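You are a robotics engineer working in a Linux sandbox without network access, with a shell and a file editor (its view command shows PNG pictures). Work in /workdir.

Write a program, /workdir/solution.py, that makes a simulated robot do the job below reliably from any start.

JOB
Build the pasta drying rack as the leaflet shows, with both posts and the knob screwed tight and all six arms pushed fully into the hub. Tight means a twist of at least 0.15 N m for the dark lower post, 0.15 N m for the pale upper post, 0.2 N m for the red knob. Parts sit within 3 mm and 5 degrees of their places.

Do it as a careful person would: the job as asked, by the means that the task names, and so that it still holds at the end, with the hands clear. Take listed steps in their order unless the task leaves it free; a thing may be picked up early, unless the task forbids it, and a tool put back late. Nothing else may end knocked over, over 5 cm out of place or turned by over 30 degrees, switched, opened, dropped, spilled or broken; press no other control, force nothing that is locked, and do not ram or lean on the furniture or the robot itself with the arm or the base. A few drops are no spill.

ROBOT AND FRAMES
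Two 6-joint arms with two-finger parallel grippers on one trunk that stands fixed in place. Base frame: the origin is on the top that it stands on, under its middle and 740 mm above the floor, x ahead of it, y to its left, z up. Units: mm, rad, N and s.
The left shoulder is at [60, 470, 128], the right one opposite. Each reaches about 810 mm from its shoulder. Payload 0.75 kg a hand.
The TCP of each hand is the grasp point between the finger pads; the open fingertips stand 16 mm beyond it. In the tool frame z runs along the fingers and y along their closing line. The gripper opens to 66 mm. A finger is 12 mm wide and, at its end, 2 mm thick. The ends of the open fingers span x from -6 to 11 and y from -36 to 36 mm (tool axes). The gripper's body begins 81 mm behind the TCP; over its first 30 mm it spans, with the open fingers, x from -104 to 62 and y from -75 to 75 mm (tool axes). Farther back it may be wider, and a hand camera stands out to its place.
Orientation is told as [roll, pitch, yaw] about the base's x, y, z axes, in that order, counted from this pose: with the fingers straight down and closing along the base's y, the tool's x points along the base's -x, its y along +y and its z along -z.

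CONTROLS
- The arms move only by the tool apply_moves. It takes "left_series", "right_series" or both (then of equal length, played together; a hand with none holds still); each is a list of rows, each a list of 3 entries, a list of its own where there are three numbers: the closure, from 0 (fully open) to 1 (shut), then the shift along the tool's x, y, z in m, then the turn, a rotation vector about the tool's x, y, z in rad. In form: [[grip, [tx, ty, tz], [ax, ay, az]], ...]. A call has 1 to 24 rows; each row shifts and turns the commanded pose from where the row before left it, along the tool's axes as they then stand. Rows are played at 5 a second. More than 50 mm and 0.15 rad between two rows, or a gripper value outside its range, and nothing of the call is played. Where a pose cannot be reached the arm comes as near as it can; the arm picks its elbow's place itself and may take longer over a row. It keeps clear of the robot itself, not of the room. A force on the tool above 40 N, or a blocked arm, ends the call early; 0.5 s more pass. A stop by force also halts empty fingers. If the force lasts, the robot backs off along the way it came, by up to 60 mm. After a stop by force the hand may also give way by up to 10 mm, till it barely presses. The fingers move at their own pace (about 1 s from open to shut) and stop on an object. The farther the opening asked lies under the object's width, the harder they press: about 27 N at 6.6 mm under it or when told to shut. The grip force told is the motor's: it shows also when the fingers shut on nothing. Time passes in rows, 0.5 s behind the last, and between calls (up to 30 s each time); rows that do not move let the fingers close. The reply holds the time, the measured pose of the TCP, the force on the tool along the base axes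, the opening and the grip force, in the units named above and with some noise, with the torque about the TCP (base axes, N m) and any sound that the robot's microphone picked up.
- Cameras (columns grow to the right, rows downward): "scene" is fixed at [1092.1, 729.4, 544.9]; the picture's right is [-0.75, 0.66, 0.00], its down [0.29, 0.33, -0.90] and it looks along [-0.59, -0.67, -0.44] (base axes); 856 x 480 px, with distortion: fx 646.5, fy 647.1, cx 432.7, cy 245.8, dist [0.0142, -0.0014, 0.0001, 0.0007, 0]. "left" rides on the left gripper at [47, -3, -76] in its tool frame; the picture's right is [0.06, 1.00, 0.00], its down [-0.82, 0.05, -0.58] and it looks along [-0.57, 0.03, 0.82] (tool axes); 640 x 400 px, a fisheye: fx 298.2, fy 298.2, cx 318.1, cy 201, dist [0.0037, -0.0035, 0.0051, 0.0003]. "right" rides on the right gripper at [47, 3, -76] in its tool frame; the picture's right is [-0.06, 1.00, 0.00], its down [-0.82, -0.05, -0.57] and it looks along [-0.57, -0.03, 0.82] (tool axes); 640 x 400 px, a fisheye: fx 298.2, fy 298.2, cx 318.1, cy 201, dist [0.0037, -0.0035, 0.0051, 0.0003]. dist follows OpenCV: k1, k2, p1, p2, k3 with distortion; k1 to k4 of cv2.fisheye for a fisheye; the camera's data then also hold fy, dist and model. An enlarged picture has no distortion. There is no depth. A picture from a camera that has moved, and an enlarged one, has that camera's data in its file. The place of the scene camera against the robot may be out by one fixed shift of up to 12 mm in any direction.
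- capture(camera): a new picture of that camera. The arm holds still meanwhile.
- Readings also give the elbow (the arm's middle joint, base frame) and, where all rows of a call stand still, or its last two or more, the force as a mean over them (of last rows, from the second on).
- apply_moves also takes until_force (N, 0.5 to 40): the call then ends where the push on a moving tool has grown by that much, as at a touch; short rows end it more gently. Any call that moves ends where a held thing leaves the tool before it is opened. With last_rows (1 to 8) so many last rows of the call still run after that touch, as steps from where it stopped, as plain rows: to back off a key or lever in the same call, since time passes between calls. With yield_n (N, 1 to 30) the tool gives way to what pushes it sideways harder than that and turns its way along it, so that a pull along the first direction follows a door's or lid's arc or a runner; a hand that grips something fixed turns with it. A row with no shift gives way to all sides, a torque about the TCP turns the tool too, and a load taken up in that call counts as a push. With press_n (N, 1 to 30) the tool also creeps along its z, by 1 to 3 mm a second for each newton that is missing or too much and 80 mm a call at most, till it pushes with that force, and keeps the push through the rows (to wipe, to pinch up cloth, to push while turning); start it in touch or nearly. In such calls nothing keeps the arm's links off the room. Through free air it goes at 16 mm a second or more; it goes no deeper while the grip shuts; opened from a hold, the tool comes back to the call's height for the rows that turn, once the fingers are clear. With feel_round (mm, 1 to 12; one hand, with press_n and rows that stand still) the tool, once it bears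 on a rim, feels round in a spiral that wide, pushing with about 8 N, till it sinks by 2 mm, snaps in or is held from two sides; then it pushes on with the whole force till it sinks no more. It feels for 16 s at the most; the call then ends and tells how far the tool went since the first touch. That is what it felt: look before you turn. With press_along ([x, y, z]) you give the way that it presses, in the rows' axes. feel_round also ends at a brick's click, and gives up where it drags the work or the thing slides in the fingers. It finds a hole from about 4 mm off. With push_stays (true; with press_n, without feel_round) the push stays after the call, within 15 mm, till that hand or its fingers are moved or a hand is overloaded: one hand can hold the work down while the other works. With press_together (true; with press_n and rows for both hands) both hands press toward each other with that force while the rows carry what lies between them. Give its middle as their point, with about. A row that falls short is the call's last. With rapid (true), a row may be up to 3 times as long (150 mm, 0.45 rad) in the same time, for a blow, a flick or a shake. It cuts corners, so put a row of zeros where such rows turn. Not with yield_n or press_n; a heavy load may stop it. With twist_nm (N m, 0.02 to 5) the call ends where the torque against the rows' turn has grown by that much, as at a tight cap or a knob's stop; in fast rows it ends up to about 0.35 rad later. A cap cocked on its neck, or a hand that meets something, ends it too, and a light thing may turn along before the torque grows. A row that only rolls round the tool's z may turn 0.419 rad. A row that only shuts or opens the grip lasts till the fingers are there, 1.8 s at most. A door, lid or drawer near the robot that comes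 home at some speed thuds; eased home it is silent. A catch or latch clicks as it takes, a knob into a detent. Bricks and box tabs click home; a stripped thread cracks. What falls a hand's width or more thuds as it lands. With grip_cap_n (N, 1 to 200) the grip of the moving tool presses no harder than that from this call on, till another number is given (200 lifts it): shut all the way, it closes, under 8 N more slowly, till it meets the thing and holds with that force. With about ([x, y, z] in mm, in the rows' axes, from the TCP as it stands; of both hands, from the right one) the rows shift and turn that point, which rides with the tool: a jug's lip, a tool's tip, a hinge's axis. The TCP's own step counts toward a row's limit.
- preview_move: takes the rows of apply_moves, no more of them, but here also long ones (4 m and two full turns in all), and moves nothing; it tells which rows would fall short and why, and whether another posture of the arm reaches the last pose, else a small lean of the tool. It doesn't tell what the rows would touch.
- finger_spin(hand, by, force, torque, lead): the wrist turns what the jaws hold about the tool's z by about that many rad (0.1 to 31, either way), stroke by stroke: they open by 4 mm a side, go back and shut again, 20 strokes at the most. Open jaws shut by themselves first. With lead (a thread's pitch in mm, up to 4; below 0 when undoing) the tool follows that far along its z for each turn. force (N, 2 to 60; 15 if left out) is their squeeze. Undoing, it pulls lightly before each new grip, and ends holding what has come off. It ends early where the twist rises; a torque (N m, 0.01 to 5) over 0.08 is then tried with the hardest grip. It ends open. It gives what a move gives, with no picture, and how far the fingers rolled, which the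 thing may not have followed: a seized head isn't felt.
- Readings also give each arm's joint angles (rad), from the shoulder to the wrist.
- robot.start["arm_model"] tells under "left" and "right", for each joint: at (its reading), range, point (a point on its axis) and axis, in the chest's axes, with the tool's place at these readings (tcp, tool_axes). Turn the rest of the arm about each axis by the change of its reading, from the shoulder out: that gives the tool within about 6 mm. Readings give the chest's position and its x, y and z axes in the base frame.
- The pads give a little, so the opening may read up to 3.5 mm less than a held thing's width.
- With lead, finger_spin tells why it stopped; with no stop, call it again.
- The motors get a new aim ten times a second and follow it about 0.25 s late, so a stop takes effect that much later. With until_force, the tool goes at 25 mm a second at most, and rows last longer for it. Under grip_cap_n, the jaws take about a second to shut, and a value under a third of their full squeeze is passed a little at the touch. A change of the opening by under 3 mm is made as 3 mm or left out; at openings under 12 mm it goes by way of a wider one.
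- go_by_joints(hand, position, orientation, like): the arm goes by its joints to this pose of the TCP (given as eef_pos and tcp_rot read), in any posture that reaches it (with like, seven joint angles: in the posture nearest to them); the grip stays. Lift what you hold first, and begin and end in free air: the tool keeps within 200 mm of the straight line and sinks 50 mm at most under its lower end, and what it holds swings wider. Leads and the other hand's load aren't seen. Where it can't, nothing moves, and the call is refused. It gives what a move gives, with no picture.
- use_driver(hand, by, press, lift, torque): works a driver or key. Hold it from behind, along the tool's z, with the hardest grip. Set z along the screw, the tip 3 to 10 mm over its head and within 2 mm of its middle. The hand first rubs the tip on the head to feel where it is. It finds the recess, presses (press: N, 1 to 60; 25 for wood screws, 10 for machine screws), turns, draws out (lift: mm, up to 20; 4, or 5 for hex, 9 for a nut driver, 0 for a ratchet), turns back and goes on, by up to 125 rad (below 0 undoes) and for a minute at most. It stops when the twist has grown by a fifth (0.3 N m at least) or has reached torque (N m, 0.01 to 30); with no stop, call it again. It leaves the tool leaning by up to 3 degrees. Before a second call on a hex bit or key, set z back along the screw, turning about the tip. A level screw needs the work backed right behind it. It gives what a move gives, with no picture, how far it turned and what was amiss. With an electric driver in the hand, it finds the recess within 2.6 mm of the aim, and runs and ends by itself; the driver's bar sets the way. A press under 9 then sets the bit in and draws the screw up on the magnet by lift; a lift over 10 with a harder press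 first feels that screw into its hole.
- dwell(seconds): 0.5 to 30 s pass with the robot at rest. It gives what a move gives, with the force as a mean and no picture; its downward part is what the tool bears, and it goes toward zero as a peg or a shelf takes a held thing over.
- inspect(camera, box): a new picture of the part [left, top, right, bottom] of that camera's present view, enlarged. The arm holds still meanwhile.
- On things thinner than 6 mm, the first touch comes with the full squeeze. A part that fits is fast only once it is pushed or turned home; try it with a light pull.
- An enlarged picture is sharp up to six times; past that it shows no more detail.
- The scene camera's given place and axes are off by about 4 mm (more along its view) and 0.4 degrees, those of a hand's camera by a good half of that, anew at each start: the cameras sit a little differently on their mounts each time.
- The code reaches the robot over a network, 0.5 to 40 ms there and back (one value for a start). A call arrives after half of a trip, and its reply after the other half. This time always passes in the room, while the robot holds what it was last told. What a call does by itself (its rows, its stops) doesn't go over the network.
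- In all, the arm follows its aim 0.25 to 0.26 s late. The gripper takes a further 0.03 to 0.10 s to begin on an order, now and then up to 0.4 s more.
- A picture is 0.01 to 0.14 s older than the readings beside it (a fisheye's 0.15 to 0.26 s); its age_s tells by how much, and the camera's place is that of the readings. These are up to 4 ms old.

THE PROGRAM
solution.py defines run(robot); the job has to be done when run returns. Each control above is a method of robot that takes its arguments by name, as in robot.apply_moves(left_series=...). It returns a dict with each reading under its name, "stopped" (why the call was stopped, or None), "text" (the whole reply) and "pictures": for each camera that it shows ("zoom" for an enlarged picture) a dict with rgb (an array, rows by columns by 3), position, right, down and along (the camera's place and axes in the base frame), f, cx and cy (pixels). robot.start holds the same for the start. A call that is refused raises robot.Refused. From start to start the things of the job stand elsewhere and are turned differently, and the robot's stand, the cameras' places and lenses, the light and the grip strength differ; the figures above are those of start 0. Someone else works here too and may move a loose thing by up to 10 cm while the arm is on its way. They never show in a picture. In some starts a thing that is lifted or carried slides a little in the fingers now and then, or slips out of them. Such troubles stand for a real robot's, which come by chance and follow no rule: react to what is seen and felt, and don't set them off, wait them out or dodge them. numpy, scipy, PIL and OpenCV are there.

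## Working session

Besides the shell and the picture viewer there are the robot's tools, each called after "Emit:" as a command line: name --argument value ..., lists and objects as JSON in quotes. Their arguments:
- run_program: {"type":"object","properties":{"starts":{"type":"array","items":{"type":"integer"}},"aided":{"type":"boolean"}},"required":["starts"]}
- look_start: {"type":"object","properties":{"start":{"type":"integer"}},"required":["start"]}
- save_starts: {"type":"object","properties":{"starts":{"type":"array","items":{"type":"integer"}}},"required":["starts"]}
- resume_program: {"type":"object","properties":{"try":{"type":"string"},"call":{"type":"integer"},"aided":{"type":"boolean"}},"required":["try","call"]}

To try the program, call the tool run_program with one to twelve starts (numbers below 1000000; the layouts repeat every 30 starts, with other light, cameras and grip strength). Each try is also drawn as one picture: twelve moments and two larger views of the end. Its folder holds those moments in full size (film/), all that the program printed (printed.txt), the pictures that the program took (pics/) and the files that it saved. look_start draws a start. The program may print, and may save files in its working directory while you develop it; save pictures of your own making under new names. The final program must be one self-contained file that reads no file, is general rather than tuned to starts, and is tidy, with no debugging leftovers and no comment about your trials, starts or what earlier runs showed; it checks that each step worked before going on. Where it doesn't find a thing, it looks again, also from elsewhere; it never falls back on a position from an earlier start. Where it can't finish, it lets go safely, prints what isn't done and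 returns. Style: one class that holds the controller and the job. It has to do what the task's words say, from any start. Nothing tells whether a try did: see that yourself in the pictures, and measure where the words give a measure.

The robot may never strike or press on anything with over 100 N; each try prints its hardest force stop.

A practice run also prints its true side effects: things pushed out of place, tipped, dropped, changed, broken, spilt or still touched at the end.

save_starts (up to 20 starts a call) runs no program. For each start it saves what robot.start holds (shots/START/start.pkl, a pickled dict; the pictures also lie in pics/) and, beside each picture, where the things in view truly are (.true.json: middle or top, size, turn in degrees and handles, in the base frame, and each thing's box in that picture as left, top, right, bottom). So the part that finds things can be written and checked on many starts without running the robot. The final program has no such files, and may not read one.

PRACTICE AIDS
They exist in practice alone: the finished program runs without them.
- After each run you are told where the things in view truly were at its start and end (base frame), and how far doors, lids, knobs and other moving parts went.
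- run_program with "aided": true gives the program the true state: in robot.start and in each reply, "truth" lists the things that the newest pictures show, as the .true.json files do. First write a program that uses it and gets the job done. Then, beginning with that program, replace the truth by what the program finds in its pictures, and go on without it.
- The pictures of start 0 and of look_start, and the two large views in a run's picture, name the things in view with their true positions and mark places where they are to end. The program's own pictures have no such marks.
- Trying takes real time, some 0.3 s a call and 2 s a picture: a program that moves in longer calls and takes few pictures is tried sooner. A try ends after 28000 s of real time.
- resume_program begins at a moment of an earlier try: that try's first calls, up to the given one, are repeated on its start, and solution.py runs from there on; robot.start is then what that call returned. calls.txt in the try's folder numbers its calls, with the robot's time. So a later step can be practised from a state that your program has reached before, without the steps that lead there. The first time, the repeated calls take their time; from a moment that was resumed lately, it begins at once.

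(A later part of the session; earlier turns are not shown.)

Emit:
run_program --starts '[1,4,6,7,12,13,15,18]' --aided true

```text
start 1: the program ran to its end; ended at 1183 s after 634 calls; force stops 0; side effects: secapastas arm is still touched; secapastas arm is still touched; picture: runs/025_start1/film.png
truly, at the start (base frame, mm): marble foot middle [526.0, 14.0, 19.0], turned -2.0 degrees; six-sided hub middle [459.0, -306.0, 23.0], turned 88.0 degrees; wooden arm middle [516.0, 255.0, 23.0], turned 90.0 degrees; wooden arm middle [539.0, -353.0, 23.0], turned 88.0 degrees; wooden arm middle [566.0, 255.0, 23.0], turned 90.0 degrees; wooden arm middle [589.0, -355.0, 23.0], turned 88.0 degrees; wooden arm middle [616.0, 255.0, 23.0], turned 90.0 degrees; wooden arm middle [639.0, -356.0, 23.0], turned 88.0 degrees; dark lower post middle [451.0, -405.0, 62.0], turned 88.0 degrees; pale upper post middle [461.0, 330.0, 19.0], turned 100.0 degrees; red knob middle [361.0, 340.0, 17.0], turned 3.0 degrees; pasta drying rack leaflet middle [218.0, 9.0, 133.0], turned 84.0 degrees; blue parts tray middle [520.0, 255.0, 12.0], turned 90.0 degrees; blue parts tray middle [543.0, -353.0, 12.0], turned 88.0 degrees
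truly, at the end (base frame, mm): marble foot middle [435.0, -12.0, 21.0], turned -28.0 degrees; six-sided hub middle [431.0, -6.0, 234.0], turned -139.0 degrees; wooden arm middle [413.0, 86.0, 226.0], turned 101.0 degrees; wooden arm middle [301.0, -515.0, 256.0], turned 1.0 degrees; wooden arm middle [566.0, 255.0, 23.0], turned 90.0 degrees; wooden arm middle [588.0, -355.0, 23.0], turned 88.0 degrees; wooden arm middle [616.0, 255.0, 23.0], turned 90.0 degrees; wooden arm middle [638.0, -357.0, 23.0], turned 88.0 degrees; dark lower post middle [433.0, -10.0, 83.0], turned 44.0 degrees; pale upper post middle [431.0, -7.0, 195.0], turned 70.0 degrees; red knob middle [430.0, -5.0, 269.0], turned 36.0 degrees; pasta drying rack leaflet middle [223.0, 12.0, 133.0], turned 85.0 degrees; blue parts tray middle [520.0, 255.0, 12.0], turned 90.0 degrees; blue parts tray middle [542.0, -353.0, 12.0], turned 88.0 degrees

start 4: the program ran to its end; ended at 1247 s after 658 calls; force stops 0; side effects: none; picture: runs/025_start4/film.png
truly, at the start (base frame, mm): marble foot middle [474.0, -37.0, 19.0], turned 23.0 degrees; six-sided hub middle [479.0, -295.0, 23.0], turned 76.0 degrees; wooden arm middle [507.0, 284.0, 23.0], turned 99.0 degrees; wooden arm middle [548.0, -358.0, 23.0], turned 76.0 degrees; wooden arm middle [556.0, 292.0, 23.0], turned 99.0 degrees; wooden arm middle [596.0, -369.0, 23.0], turned 76.0 degrees; wooden arm middle [605.0, 300.0, 23.0], turned 99.0 degrees; wooden arm middle [645.0, -381.0, 23.0], turned 76.0 degrees; dark lower post middle [451.0, -391.0, 62.0], turned 76.0 degrees; pale upper post middle [335.0, 314.0, 17.0], turned 119.0 degrees; red knob middle [450.0, 347.0, 22.0], turned 39.0 degrees;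 blue parts tray middle [510.0, 285.0, 12.0], turned 99.0 degrees; pasta drying rack leaflet middle [239.0, -33.0, 133.0], turned 91.0 degrees; blue parts tray middle [551.0, -358.0, 12.0], turned 76.0 degrees
truly, at the end (base frame, mm): marble foot middle [462.0, 391.0, 79.0], turned 111.0 degrees; six-sided hub middle [567.0, 211.0, 31.0], turned -60.0 degrees; wooden arm middle [584.0, 191.0, 119.0], turned -50.0 degrees; wooden arm middle [725.0, 30.0, 6.0], turned 146.0 degrees; wooden arm middle [585.0, 507.0, 23.0], turned 41.0 degrees; wooden arm middle [596.0, -369.0, 23.0], turned 76.0 degrees; wooden arm middle [618.0, 469.0, 23.0], turned 41.0 degrees; wooden arm middle [645.0, -381.0, 23.0], turned 76.0 degrees; dark lower post middle [492.0, 338.0, 65.0], turned 49.0 degrees; pale upper post middle [547.0, 244.0, 40.0], turned 42.0 degrees; red knob middle [584.0, 182.0, 23.0], turned -160.0 degrees; blue parts tray middle [551.0, -359.0, 12.0], turned 76.0 degrees; blue parts tray middle [556.0, 542.0, 12.0], turned 41.0 degrees; pasta drying rack leaflet middle [223.0, -35.0, 133.0], turned 90.0 degrees
truly, parts that move: brown carton back wall turns from 90 (shut) to 0 (open) degrees: 178 at the start, 178 to 178 on the way, 178 at the end; brown carton back bottom flap turns from 90 (shut) to 0 (open) degrees: 0 at the start, 0 to 0 on the way, 0 at the end; brown carton right wall turns from 90 (shut) to 0 (open) degrees: 2 at the start, 2 to 2 on the way, 2 at the end; brown carton right bottom flap turns from 90 (shut) to 0 (open) degrees: -0 at the start, -0 to -0 on the way, -0 at the end; brown carton left wall turns from 90 (shut) to 0 (open) degrees: 2 at the start, 2 to 2 on the way, 2 at the end; brown carton left bottom flap turns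 from 90 (shut) to 0 (open) degrees: 0 at the start, 0 to 0 on the way, 0 at the end; brown carton front bottom flap turns from 90 (shut) to 0 (open) degrees: 0 at the start, 0 to 0 on the way, 0 at the end

start 6: the program ran to its end; ended at 1116 s after 558 calls; force stops 0; side effects: secapastas arm is still touched; secapastas arm is still touched; picture: runs/025_start6/film.png
truly, at the start (base frame, mm): marble foot middle [495.0, -66.0, 19.0], turned -79.0 degrees; six-sided hub middle [464.0, -289.0, 23.0], turned 64.0 degrees; wooden arm middle [533.0, 260.0, 23.0], turned 93.0 degrees; wooden arm middle [518.0, -364.0, 23.0], turned 64.0 degrees; wooden arm middle [583.0, 262.0, 23.0], turned 93.0 degrees; wooden arm middle [563.0, -386.0, 23.0], turned 64.0 degrees; wooden arm middle [633.0, 265.0, 23.0], turned 93.0 degrees; wooden arm middle [608.0, -408.0, 23.0], turned 64.0 degrees; dark lower post middle [416.0, -377.0, 62.0], turned 64.0 degrees; pale upper post middle [425.0, 234.0, 20.0], turned -71.0 degrees; red knob middle [364.0, 336.0, 17.0], turned -90.0 degrees; pasta drying rack leaflet middle [198.0, -113.0, 133.0], turned 84.0 degrees; blue parts tray middle [537.0, 260.0, 12.0], turned 93.0 degrees; blue parts tray middle [521.0, -366.0, 12.0], turned 64.0 degrees
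truly, at the end (base frame, mm): marble foot middle [412.0, -33.0, 23.0], turned -77.0 degrees; six-sided hub middle [401.0, -21.0, 236.0], turned 24.0 degrees; wooden arm middle [330.0, 29.0, 226.0], turned 145.0 degrees; wooden arm middle [300.0, -517.0, 253.0], turned 1.0 degrees; wooden arm middle [583.0, 262.0, 23.0], turned 93.0 degrees; wooden arm middle [563.0, -386.0, 23.0], turned 64.0 degrees; wooden arm middle [633.0, 265.0, 23.0], turned 93.0 degrees; wooden arm middle [608.0, -408.0, 23.0], turned 64.0 degrees; dark lower post middle [409.0, -30.0, 85.0], turned 32.0 degrees; pale upper post middle [403.0, -23.0, 197.0], turned 66.0 degrees; red knob middle [399.0, -19.0, 271.0], turned -64.0 degrees; pasta drying rack leaflet middle [198.0, -113.0, 133.0], turned 84.0 degrees; blue parts tray middle [521.0, -366.0, 12.0], turned 64.0 degrees; blue parts tray middle [537.0, 260.0, 12.0], turned 93.0 degrees

start 7: the program ran to its end; ended at 1339 s after 691 calls; force stops 0; side effects: secapastas arm is still touched; secapastas arm is still touched; picture: runs/025_start7/film.png
truly, at the start (base frame, mm): marble foot middle [624.0, -35.0, 19.0], turned -90.0 degrees; six-sided hub middle [435.0, -315.0, 23.0], turned 73.0 degrees; wooden arm middle [494.0, 297.0, 23.0], turned 98.0 degrees; wooden arm middle [499.0, -383.0, 23.0], turned 73.0 degrees; wooden arm middle [544.0, 304.0, 23.0], turned 98.0 degrees; wooden arm middle [546.0, -397.0, 23.0], turned 73.0 degrees; wooden arm middle [593.0, 311.0, 23.0], turned 98.0 degrees; wooden arm middle [594.0, -412.0, 23.0], turned 73.0 degrees; dark lower post middle [400.0, -410.0, 62.0], turned 73.0 degrees; pale upper post middle [379.0, 346.0, 74.0], turned 71.0 degrees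; red knob middle [385.0, 236.0, 22.0], turned -154.0 degrees; blue parts tray middle [498.0, 298.0, 12.0], turned 98.0 degrees; pasta drying rack leaflet middle [198.0, -139.0, 133.0], turned 97.0 degrees; blue parts tray middle [502.0, -384.0, 12.0], turned 73.0 degrees
truly, at the end (base frame, mm): marble foot middle [397.0, -53.0, 21.0], turned -86.0 degrees; six-sided hub middle [395.0, -61.0, 235.0], turned 30.0 degrees; wooden arm middle [295.0, 521.0, 255.0], turned -179.0 degrees; wooden arm middle [395.0, -155.0, 229.0], turned 90.0 degrees; wooden arm middle [544.0, 304.0, 23.0], turned 98.0 degrees; wooden arm middle [547.0, -397.0, 23.0], turned 73.0 degrees; wooden arm middle [593.0, 311.0, 23.0], turned 98.0 degrees; wooden arm middle [594.0, -412.0, 23.0], turned 73.0 degrees; dark lower post middle [396.0, -55.0, 83.0], turned 159.0 degrees; pale upper post middle [395.0, -60.0, 195.0], turned -62.0 degrees; red knob middle [394.0, -63.0, 269.0], turned -115.0 degrees; pasta drying rack leaflet middle [198.0, -139.0, 133.0], turned 97.0 degrees; blue parts tray middle [503.0, -384.0, 12.0], turned 73.0 degrees; blue parts tray middle [498.0, 298.0, 12.0], turned 98.0 degrees

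start 12: the program ran to its end; ended at 1118 s after 558 calls; force stops 0; side effects: secapastas arm is still touched; secapastas arm is still touched; secapastas low does not stay where it was left; secapastas foot does not stay where it was left; secapastas hub does not stay where it was left; secapastas knob does not stay where it was left; picture: runs/025_start12/film.png
truly, at the start (base frame, mm): marble foot middle [517.0, 56.0, 19.0], turned -103.0 degrees; six-sided hub middle [482.0, -208.0, 23.0], turned 96.0 degrees; wooden arm middle [527.0, 349.0, 23.0], turned 81.0 degrees; wooden arm middle [568.0, -245.0, 23.0], turned 96.0 degrees; wooden arm middle [576.0, 341.0, 23.0], turned 81.0 degrees; wooden arm middle [618.0, -239.0, 23.0], turned 96.0 degrees; wooden arm middle [626.0, 332.0, 23.0], turned 81.0 degrees; wooden arm middle [667.0, -234.0, 23.0], turned 96.0 degrees; dark lower post middle [488.0, -308.0, 62.0], turned 96.0 degrees; pale upper post middle [481.0, 406.0, 20.0], turned -143.0 degrees; red knob middle [459.0, 312.0, 22.0], turned 66.0 degrees; pasta drying rack leaflet middle [211.0, -63.0, 133.0], turned 98.0 degrees; blue parts tray middle [531.0, 348.0, 12.0], turned 81.0 degrees; blue parts tray middle [572.0, -244.0, 12.0], turned 96.0 degrees
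truly, at the end (base frame, mm): marble foot middle [428.0, -12.0, 21.0], turned 137.0 degrees; six-sided hub middle [425.0, -4.0, 234.0], turned 25.0 degrees; wooden arm middle [434.0, 89.0, 226.0], turned 85.0 degrees; wooden arm middle [300.0, -509.0, 251.0], turned 1.0 degrees; wooden arm middle [578.0, 340.0, 23.0], turned 81.0 degrees; wooden arm middle [618.0, -239.0, 23.0], turned 96.0 degrees; wooden arm middle [628.0, 331.0, 23.0], turned 81.0 degrees; wooden arm middle [668.0, -234.0, 23.0], turned 96.0 degrees; dark lower post middle [427.0, -9.0, 83.0], turned -48.0 degrees; pale upper post middle [426.0, -5.0, 195.0], turned -179.0 degrees; red knob middle [425.0, -2.0, 269.0], turned -63.0 degrees; pasta drying rack leaflet middle [211.0, -63.0, 133.0], turned 98.0 degrees; blue parts tray middle [533.0, 347.0, 12.0], turned 81.0 degrees; blue parts tray middle [573.0, -244.0, 12.0], turned 96.0 degrees

start 13: the program ran to its end; ended at 1226 s after 644 calls; force stops 0; side effects: secapastas arm is still touched; secapastas arm is still touched; picture: runs/025_start13/film.png
truly, at the start (base frame, mm): marble foot middle [483.0, 112.0, 19.0], turned 170.0 degrees; six-sided hub middle [458.0, -209.0, 23.0], turned 97.0 degrees; wooden arm middle [512.0, 359.0, 23.0], turned 91.0 degrees; wooden arm middle [544.0, -244.0, 23.0], turned 97.0 degrees; wooden arm middle [562.0, 360.0, 23.0], turned 91.0 degrees; wooden arm middle [594.0, -239.0, 23.0], turned 97.0 degrees; wooden arm middle [612.0, 360.0, 23.0], turned 91.0 degrees; wooden arm middle [644.0, -233.0, 23.0], turned 97.0 degrees; dark lower post middle [465.0, -309.0, 62.0], turned 97.0 degrees; pale upper post middle [433.0, 446.0, 74.0], turned 72.0 degrees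; red knob middle [300.0, 396.0, 17.0], turned 81.0 degrees; pasta drying rack leaflet middle [174.0, 121.0, 133.0], turned 89.0 degrees; blue parts tray middle [516.0, 359.0, 12.0], turned 91.0 degrees; blue parts tray middle [548.0, -244.0, 12.0], turned 97.0 degrees
truly, at the end (base frame, mm): marble foot middle [401.0, 40.0, 21.0], turned 152.0 degrees; six-sided hub middle [401.0, 33.0, 234.0], turned 171.0 degrees; wooden arm middle [298.0, 521.0, 246.0], turned -178.0 degrees; wooden arm middle [435.0, -54.0, 225.0], turned 112.0 degrees; wooden arm middle [563.0, 360.0, 23.0], turned 91.0 degrees; wooden arm middle [594.0, -239.0, 23.0], turned 97.0 degrees; wooden arm middle [613.0, 360.0, 23.0], turned 91.0 degrees; wooden arm middle [644.0, -233.0, 23.0], turned 97.0 degrees; dark lower post middle [401.0, 38.0, 83.0], turned 20.0 degrees; pale upper post middle [401.0, 35.0, 195.0], turned 93.0 degrees; red knob middle [401.0, 32.0, 269.0], turned 21.0 degrees; blue parts tray middle [548.0, -244.0, 12.0], turned 97.0 degrees; pasta drying rack leaflet middle [174.0, 121.0, 133.0], turned 89.0 degrees; blue parts tray middle [517.0, 359.0, 12.0], turned 91.0 degrees
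truly, parts that move: brown carton back bottom flap turns from 90 (shut) to 0 (open) degrees: 0 at the start, 0 to 0 on the way, 0 at the end; brown carton right bottom flap turns from 90 (shut) to 0 (open) degrees: -0 at the start, -0 to -0 on the way, -0 at the end; brown carton front bottom flap turns from 90 (shut) to 0 (open) degrees: 0 at the start, 0 to 0 on the way, 0 at the end; brown carton left bottom flap turns from 90 (shut) to 0 (open) degrees: 0 at the start, 0 to 0 on the way, 0 at the end

start 15: the program ran to its end; ended at 1367 s after 772 calls; force stops 0; side effects: none; picture: runs/025_start15/film.png
truly, at the start (base frame, mm): marble foot middle [396.0, -67.0, 19.0], turned -178.0 degrees; six-sided hub middle [428.0, -303.0, 23.0], turned 78.0 degrees; wooden arm middle [504.0, 207.0, 23.0], turned 103.0 degrees; wooden arm middle [498.0, -364.0, 23.0], turned 78.0 degrees; wooden arm middle [553.0, 218.0, 23.0], turned 103.0 degrees; wooden arm middle [546.0, -374.0, 23.0], turned 78.0 degrees; wooden arm middle [602.0, 230.0, 23.0], turned 103.0 degrees; wooden arm middle [595.0, -384.0, 23.0], turned 78.0 degrees; dark lower post middle [402.0, -399.0, 62.0], turned 78.0 degrees; pale upper post middle [408.0, 275.0, 20.0], turned 7.0 degrees; red knob middle [301.0, 235.0, 17.0], turned -145.0 degrees; pasta drying rack leaflet middle [185.0, -38.0, 133.0], turned 93.0 degrees; blue parts tray middle [508.0, 207.0, 12.0], turned 103.0 degrees; blue parts tray middle [501.0, -364.0, 12.0], turned 78.0 degrees; red tape gun middle [378.0, 265.0, -221.0], turned -180.0 degrees
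truly, at the end (base frame, mm): marble foot middle [400.0, -50.0, 19.0], turned 129.0 degrees; six-sided hub middle [400.0, -50.0, 232.0], turned -22.0 degrees; wooden arm middle [388.0, 35.0, 227.0], turned 98.0 degrees; wooden arm middle [415.0, -143.0, 227.0], turned 99.0 degrees; wooden arm middle [555.0, 221.0, 23.0], turned 102.0 degrees; wooden arm middle [547.0, -374.0, 23.0], turned 78.0 degrees; wooden arm middle [604.0, 233.0, 23.0], turned 102.0 degrees; wooden arm middle [596.0, -385.0, 23.0], turned 78.0 degrees; dark lower post middle [400.0, -50.0, 81.0], turned 47.0 degrees; pale upper post middle [400.0, -50.0, 193.0], turned 89.0 degrees; red knob middle [400.0, -50.0, 267.0], turned -77.0 degrees; pasta drying rack leaflet middle [185.0, -38.0, 133.0], turned 93.0 degrees; blue parts tray middle [510.0, 214.0, 12.0], turned 101.0 degrees; blue parts tray middle [502.0, -364.0, 12.0], turned 78.0 degrees
truly, parts that move: brown carton back wall turns from 90 (shut) to 0 (open) degrees: 178 at the start, 178 to 178 on the way, 178 at the end; brown carton left wall turns from 90 (shut) to 0 (open) degrees: 2 at the start, 2 to 2 on the way, 2 at the end; brown carton back bottom flap turns from 90 (shut) to 0 (open) degrees: 0 at the start, 0 to 0 on the way, 0 at the end; brown carton right bottom flap turns from 90 (shut) to 0 (open) degrees: -0 at the start, -0 to -0 on the way, -0 at the end; brown carton right wall turns from 90 (shut) to 0 (open) degrees: 2 at the start, 2 to 2 on the way, 2 at the end; brown carton left bottom flap turns from 90 (shut) to 0 (open) degrees: 0 at the start, 0 to 0 on the way, 0 at the end; brown carton front bottom flap turns from 90 (shut) to 0 (open) degrees: 0 at the start, 0 to 0 on the way, 0 at the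 end

start 18: the program ran to its end; ended at 1009 s after 494 calls; force stops 0; side effects: secapastas arm is still touched; secapastas arm is still touched; picture: runs/025_start18/film.png
truly, at the start (base frame, mm): marble foot middle [492.0, 48.0, 19.0], turned -143.0 degrees; six-sided hub middle [360.0, -277.0, 23.0], turned 101.0 degrees; wooden arm middle [447.0, 295.0, 23.0], turned 86.0 degrees; wooden arm middle [448.0, -305.0, 23.0], turned 101.0 degrees; wooden arm middle [496.0, 292.0, 23.0], turned 86.0 degrees; wooden arm middle [497.0, -295.0, 23.0], turned 101.0 degrees; wooden arm middle [546.0, 289.0, 23.0], turned 86.0 degrees; wooden arm middle [546.0, -285.0, 23.0], turned 101.0 degrees; dark lower post middle [375.0, -376.0, 62.0], turned 101.0 degrees; pale upper post middle [395.0, 282.0, 20.0], turned -107.0 degrees; red knob middle [630.0, 348.0, 17.0], turned -70.0 degrees; pasta drying rack leaflet middle [163.0, 45.0, 133.0], turned 88.0 degrees; blue parts tray middle [450.0, 295.0, 12.0], turned 86.0 degrees; blue parts tray middle [452.0, -304.0, 12.0], turned 101.0 degrees
truly, at the end (base frame, mm): marble foot middle [396.0, -2.0, 21.0], turned 167.0 degrees; six-sided hub middle [395.0, 6.0, 235.0], turned -158.0 degrees; wooden arm middle [408.0, 99.0, 225.0], turned 82.0 degrees; wooden arm middle [299.0, -524.0, 252.0], turned 1.0 degrees; wooden arm middle [496.0, 292.0, 23.0], turned 86.0 degrees; wooden arm middle [498.0, -295.0, 23.0], turned 102.0 degrees; wooden arm middle [546.0, 289.0, 23.0], turned 86.0 degrees; wooden arm middle [547.0, -285.0, 23.0], turned 102.0 degrees; dark lower post middle [396.0, 0.0, 83.0], turned 139.0 degrees; pale upper post middle [395.0, 5.0, 195.0], turned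 164.0 degrees; red knob middle [395.0, 8.0, 269.0], turned -77.0 degrees; pasta drying rack leaflet middle [163.0, 45.0, 133.0], turned 88.0 degrees; blue parts tray middle [450.0, 295.0, 12.0], turned 86.0 degrees; blue parts tray middle [453.0, -305.0, 12.0], turned 102.0 degrees
```

```bash
cd /workdir; for n in 1 4 6 7 12 13 15 18; do echo "== $n"; grep "PROBE\|FAST\|RELEASED\|TROUBLE\|   out\|STOP\|TEXT" runs/025_start$n/log.txt | sed 's/ hub \[[^]]*\]//; s/before //; s/  */ /g' | cut -c1-200; done
```

```text
== 1
[50] STOP stopped in row 10 (left hand): the held thing left the tool; the commanded pose is now the measured one
[629] PROBE single left hole 5 az 102 ENGAGED True tip [ 0.2 -0.1 5.9] ang [0. 0.] after tip [0.5 0.6 6. ] ang [-0.7 -0.6] hub pushed 5.3 roll 23
[632] out tip [0.4 0.3 4.9] ang [-0.4 -1.8]
[632] FAST
== 4
[550] PROBE single left hole 2 az 120 ENGAGED True tip [0.2 0.3 4.9] ang [0.3 0.5] after tip [0.2 0.5 7.4] ang [-0.7 -1.7] hub pushed 5.7 roll 30
[553] out tip [ 0.7 0. -11.8] ang [-1.9 -4.4]
[559] PROBE single left 3 skipped the hub or the wooden arm it is not seen
[562] STOP stopped in row 15 (left hand): the held thing left the tool; the commanded pose is now the measured one
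[562] PROBE single left 1 skipped the left arm was stopped on its way
[566] PROBE single right 5 skipped the right arm cannot reach its goal
[567] PROBE single right 0 skipped a wooden arm cannot be brought to its hole as it is held
[584] PROBE single right hole 4 az -91 FREE True tip [-0.4 0. 4.9] ang [-0.2 -1. ] after tip [-4.8 0.4 12.1] ang [-0.8 -1. ] hub pushed 1.1 roll -14
[587] out tip [-8.8 0.4 -9. ] ang [-2.9 -1.4]
[595] PROBE first left 2 skipped the hub or the wooden arm it is not seen
[603] PROBE other held right 5 skipped the hub or the wooden arm it is not seen
[611] RELEASED False tip [-471.7 -6.4 -316.4] ang [25.3 23.6] ('hub', ([567.0, 211.0, 31.0], -60.0, 103, [-2.0, 64.0]), [('r 26.2 az -50', 119.0, [51.0, 186.0]), ('r 772.3 az -110', 246.0, [227.0, 265
[611] PROBE other released right 0 skipped a wooden arm cannot be brought to its hole as it is held
[627] PROBE other released right hole 4 az -106 FREE True tip [-3.6 6.6 4.5] ang [ 1.3 -4.2] after tip [-1.8 1.9 9.5] ang [ 0.9 -2. ] hub pushed 3.0 roll -14
[630] out tip [ -3.5 2.7 -15.4] ang [ 1. -2.3]
[647] PROBE other released right hole 5 az -46 FREE True tip [-1.8 -1.9 6. ] ang [-0.5 -0.6] after tip [-1.9 -2.2 13.8] ang [ 0.1 -0.6] hub pushed -0.1 roll -45
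[649] TEXT ['heard: thud']
[656] RELEASED False tip [-2.2 -2.9 14. ] ang [ 0.2 -0.5] ('hub', ([567.0, 211.0, 31.0], -60.0, 103, [-2.0, 64.0]), [('r 26.2 az -50', 119.0, [51.0, 186.0])], 'low', [[725.0, 30.0, 6.0]])
== 6
[533] PROBE single left hole 2 az 84 FREE True tip [0.3 0.4 4.3] ang [-0.4 -0.2] after tip [ 0.1 0.4 12.8] ang [ 0.1 -0.1] hub pushed 0.1 roll 22
[536] out tip [-0. -1. -8.1] ang [-0.2 -1.3]
[551] PROBE single left hole 3 az 144 FREE True tip [0.1 0.3 4.7] ang [-0.2 0.5] after tip [-0. 0.2 14.4] ang [ 0. -0.9] hub pushed -0.0 roll -23
[556] out tip [-0.6 2.3 12.3] ang [ 0.7 -3.2]
[556] FAST
== 7
[43] STOP stopped in row 15 (left hand): the held thing left the tool; the commanded pose is now the measured one
[63] STOP stopped in row 7 (left hand): the held thing left the tool; the commanded pose is now the measured one
[83] STOP stopped in row 10 (left hand): the held thing left the tool; the commanded pose is now the measured one
[106] STOP stopped in row 15 (left hand): the held thing left the tool; the commanded pose is now the measured one
[626] PROBE single left hole 2 az 90 ENGAGED True tip [0.1 0.2 5.8] ang [-0.2 -0.1] after tip [-0.2 0.4 6.8] ang [-0.5 -0.5] hub pushed 3.6 roll 30
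[629] out tip [ 5.2 -0.2 -8.9] ang [-0.1 -1.7]
[643] PROBE single left hole 3 az 150 FREE True tip [0.3 0.1 5.6] ang [-0.2 -0.1] after tip [-0.2 0.2 13.6] ang [-0.3 -0.1] hub pushed -0.0 roll -30
[646] out tip [-0.2 -0.8 -6.2] ang [ 0.1 -0.3]
[665] PROBE single left hole 1 az 33 FREE True tip [1. 0.2 5.2] ang [-2.8 -0.4] after tip [ 1.6 0.8 11.1] ang [-0.5 0.2] hub pushed 0.8 roll 60
[668] out tip [ 0.7 3.9 -7.8] ang [3.2 1.4]
[686] PROBE single right hole 5 az -90 ENGAGED True tip [-0.1 0.4 5.4] ang [0.6 0.3] after tip [-0.1 0.7 6.7] ang [ 0.2 -0.6] hub pushed 3.2 roll -15
[689] out tip [ 0.2 -0.1 6.8] ang [-1.3 -0.2]
[689] FAST
== 12
[46] STOP stopped in row 18 (left hand): the held thing left the tool; the commanded pose is now the measured one
[553] PROBE single left hole 2 az 84 ENGAGED True tip [0.2 0.1 5.9] ang [-0. 0.1] after tip [ 0.4 -0. 7. ] ang [-1.4 -0.5] hub pushed 2.1 roll 30
[556] out tip [0.7 0. 7.6] ang [-0.3 -1.6]
[556] FAST
== 13
[41] STOP stopped in row 13 (left hand): the held thing left the tool; the commanded pose is now the measured one
[556] PROBE single left hole 0 az 112 ENGAGED True tip [-0.3 0.7 5.5] ang [0. 1.2] after tip [-0.1 1.4 7.1] ang [-0.5 -1.4] hub pushed 4.9 roll 7
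[559] out tip [ 1.6 2. -1.5] ang [ 0.3 -2. ]
[573] PROBE single left hole 1 az 172 FREE True tip [-0.2 0.3 6.9] ang [-0. -0.3] after tip [-0.2 -0.2 13.9] ang [ 0. -0.4] hub pushed -0.2 roll -15
[576] out tip [-0.5 0.2 -6.6] ang [ 0.1 -0.4]
[609] PROBE single left hole 5 az 51 FREE True tip [ 0.4 -0.2 5. ] ang [ 0.3 -0. ] after tip [-0.2 0.1 13.7] ang [ 0.1 -0.1] hub pushed -0.0 roll 30
[612] out tip [ 1.8 1.3 -6. ] ang [-0.2 -0. ]
[639] PROBE single right hole 3 az -69 ENGAGED True tip [-0.3 0.3 3.6] ang [ 0.3 -0.8] after tip [-0.2 0.1 7.1] ang [ 0.9 -1.6] hub pushed -0.3 roll -30
[642] out tip [-0.4 0.3 4.7] ang [ 1.6 -2.7]
[642] FAST
== 15
[125] STOP stopped in row 20 (right hand): the held thing left the tool; the commanded pose is now the measured one
[499] PROBE single left hole 3 az 101 FREE True tip [0.1 0.3 6.2] ang [-0.4 -0.3] after tip [-0.2 0.3 13.3] ang [0. 0.3] hub pushed -0.2 roll 23
[502] out tip [-0.2 0.7 -6.4] ang [ 0.1 -0.1]
[520] PROBE single left hole 4 az 160 FREE True tip [-0.2 -0.1 5.3] ang [ 0.2 -0.3] after tip [ 0. 0.2 12.2] ang [-0.4 -0.3] hub pushed 0.2 roll -30
[523] out tip [-0.6 0.4 -5.9] ang [-0.5 -0.3]
[556] PROBE single left hole 2 az 40 FREE True tip [ 0.1 -0.1 5.5] ang [-0.2 -0.6] after tip [ 0.1 -0.7 13.2] ang [-0. -0.2] hub pushed -0.3 roll 45
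[559] out tip [ 0.5 0.7 -7. ] ang [0.5 0.5]
[578] PROBE single right hole 0 az -79 ENGAGED True tip [0.3 0.2 5.4] ang [ 0.7 -0.3] after tip [0.1 0.3 5.8] ang [ 0.8 -0.8] hub pushed 2.1 roll -15
[581] out tip [-0.3 0.3 -7.1] ang [2.1 0. ]
[618] PROBE single right hole 1 az -22 FREE True tip [ 0.3 -0.3 4.9] ang [ 0.3 -0.5] after tip [ 0.1 -0.3 13.6] ang [ 0.3 -0.3] hub pushed -0.0 roll -52
[621] out tip [ 0.3 4.3 -5.9] ang [-0.7 1.1]
[638] PROBE single right hole 5 az -142 FREE True tip [0.2 1.2 5.8] ang [-0.1 -0.3] after tip [ 0.4 0.5 13.8] ang [-0. -0.2] hub pushed 0.0 roll 8
[641] out tip [ 0.3 0.7 -8.6] ang [0.2 0.3]
[675] PROBE first left hole 3 az 98 FREE True tip [-0. 0.3 4.5] ang [-0. -0.2] after tip [-0.2 0.3 13.6] ang [0.2 0. ] hub pushed -0.0 roll 22
[681] PROBE other held right 0 skipped the hub or the wooden arm it is not seen
[689] RELEASED True tip [-0.3 0.3 13.7] ang [0. 0.2] ('hub', ([400.0, -50.0, 232.0], -22.0, 0, [214.0, 250.0]), [('r 85.8 az 98', 228.0, [219.0, 236.0]), ('r 477.6 az -102', 246.0, [224.0, 267.0])], '
[725] PROBE other released right hole 1 az -22 FREE True tip [ 0. -0.2 4.3] ang [-0.5 0.4] after tip [-0.2 -0.1 13. ] ang [0. 0.4] hub pushed 0.1 roll -52
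[728] out tip [ 1.8 0.9 -7.8] ang [-1.3 1.9]
[743] PROBE other released right hole 5 az -142 FREE True tip [0.4 0.5 6.2] ang [-0.1 -0.3] after tip [ 0.4 0.5 13.3] ang [ 0. -0.2] hub pushed 0.3 roll 8
[746] out tip [ 1.1 0.2 -8. ] ang [0.1 0.5]
[762] PROBE other released right hole 0 az -82 ENGAGED True tip [0.2 0.1 6.2] ang [ 0.1 -0. ] after tip [0.5 0.3 6.4] ang [ 0.7 -0.6] hub pushed 2.5 roll -15
[770] RELEASED True tip [ 0.5 -0.4 6. ] ang [ 1.1 -0.1] ('hub', ([400.0, -50.0, 232.0], -22.0, 0, [214.0, 250.0]), [('r 85.8 az 98', 227.0, [219.0, 235.0]), ('r 94.2 az -81', 227.0, [220.0, 234.0])], 
== 18
[489] PROBE single left hole 5 az 82 ENGAGED True tip [-0.6 -0.2 3.3] ang [-0.5 -0.6] after tip [-0.2 0.1 7.1] ang [-1.5 -2. ] hub pushed 2.2 roll 15
[492] out tip [ 1. -0.2 2.2] ang [-0.1 -2.3]
[492] FAST
```

```bash
cd /workdir && wc -l src/* && ls exp runs | tail -60
```

```text
    87 src/a_head.py
   252 src/b_shapes.py
   100 src/c_views.py
   272 src/d_fit.py
   126 src/e_arm.py
    84 src/f_grasps.py
   102 src/g_find.py
   312 src/k_robot.py
   153 src/l_look.py
   254 src/n_handle.py
   239 src/p_rack.py
   136 src/q_spokes.py
    39 src/r_job.py
  2156 total
e21.py
e3.py
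e4.py
e5.py
e6.py
e7.py
e8.py
e9.py

runs:
002_start1
003_start0
004_start0
005_start0
005_start1
005_start7
006_start0
006_start2
007_start7
008_start7
009_start7
010_start7
011_start15
012_start15
013_start15
014_start0
014_start10
014_start13
014_start16
014_start18
014_start4
014_start5
014_start8
015_start0
016_start0
017_start0
018_start0
019_start0
020_start0
021_start0
022_start0
023_start0
024_start1
024_start12
024_start13
024_start15
024_start18
024_start2
024_start4
024_start5
024_start6
024_start7
025_start1
025_start12
025_start13
025_start15
025_start18
025_start4
025_start6
025_start7
```

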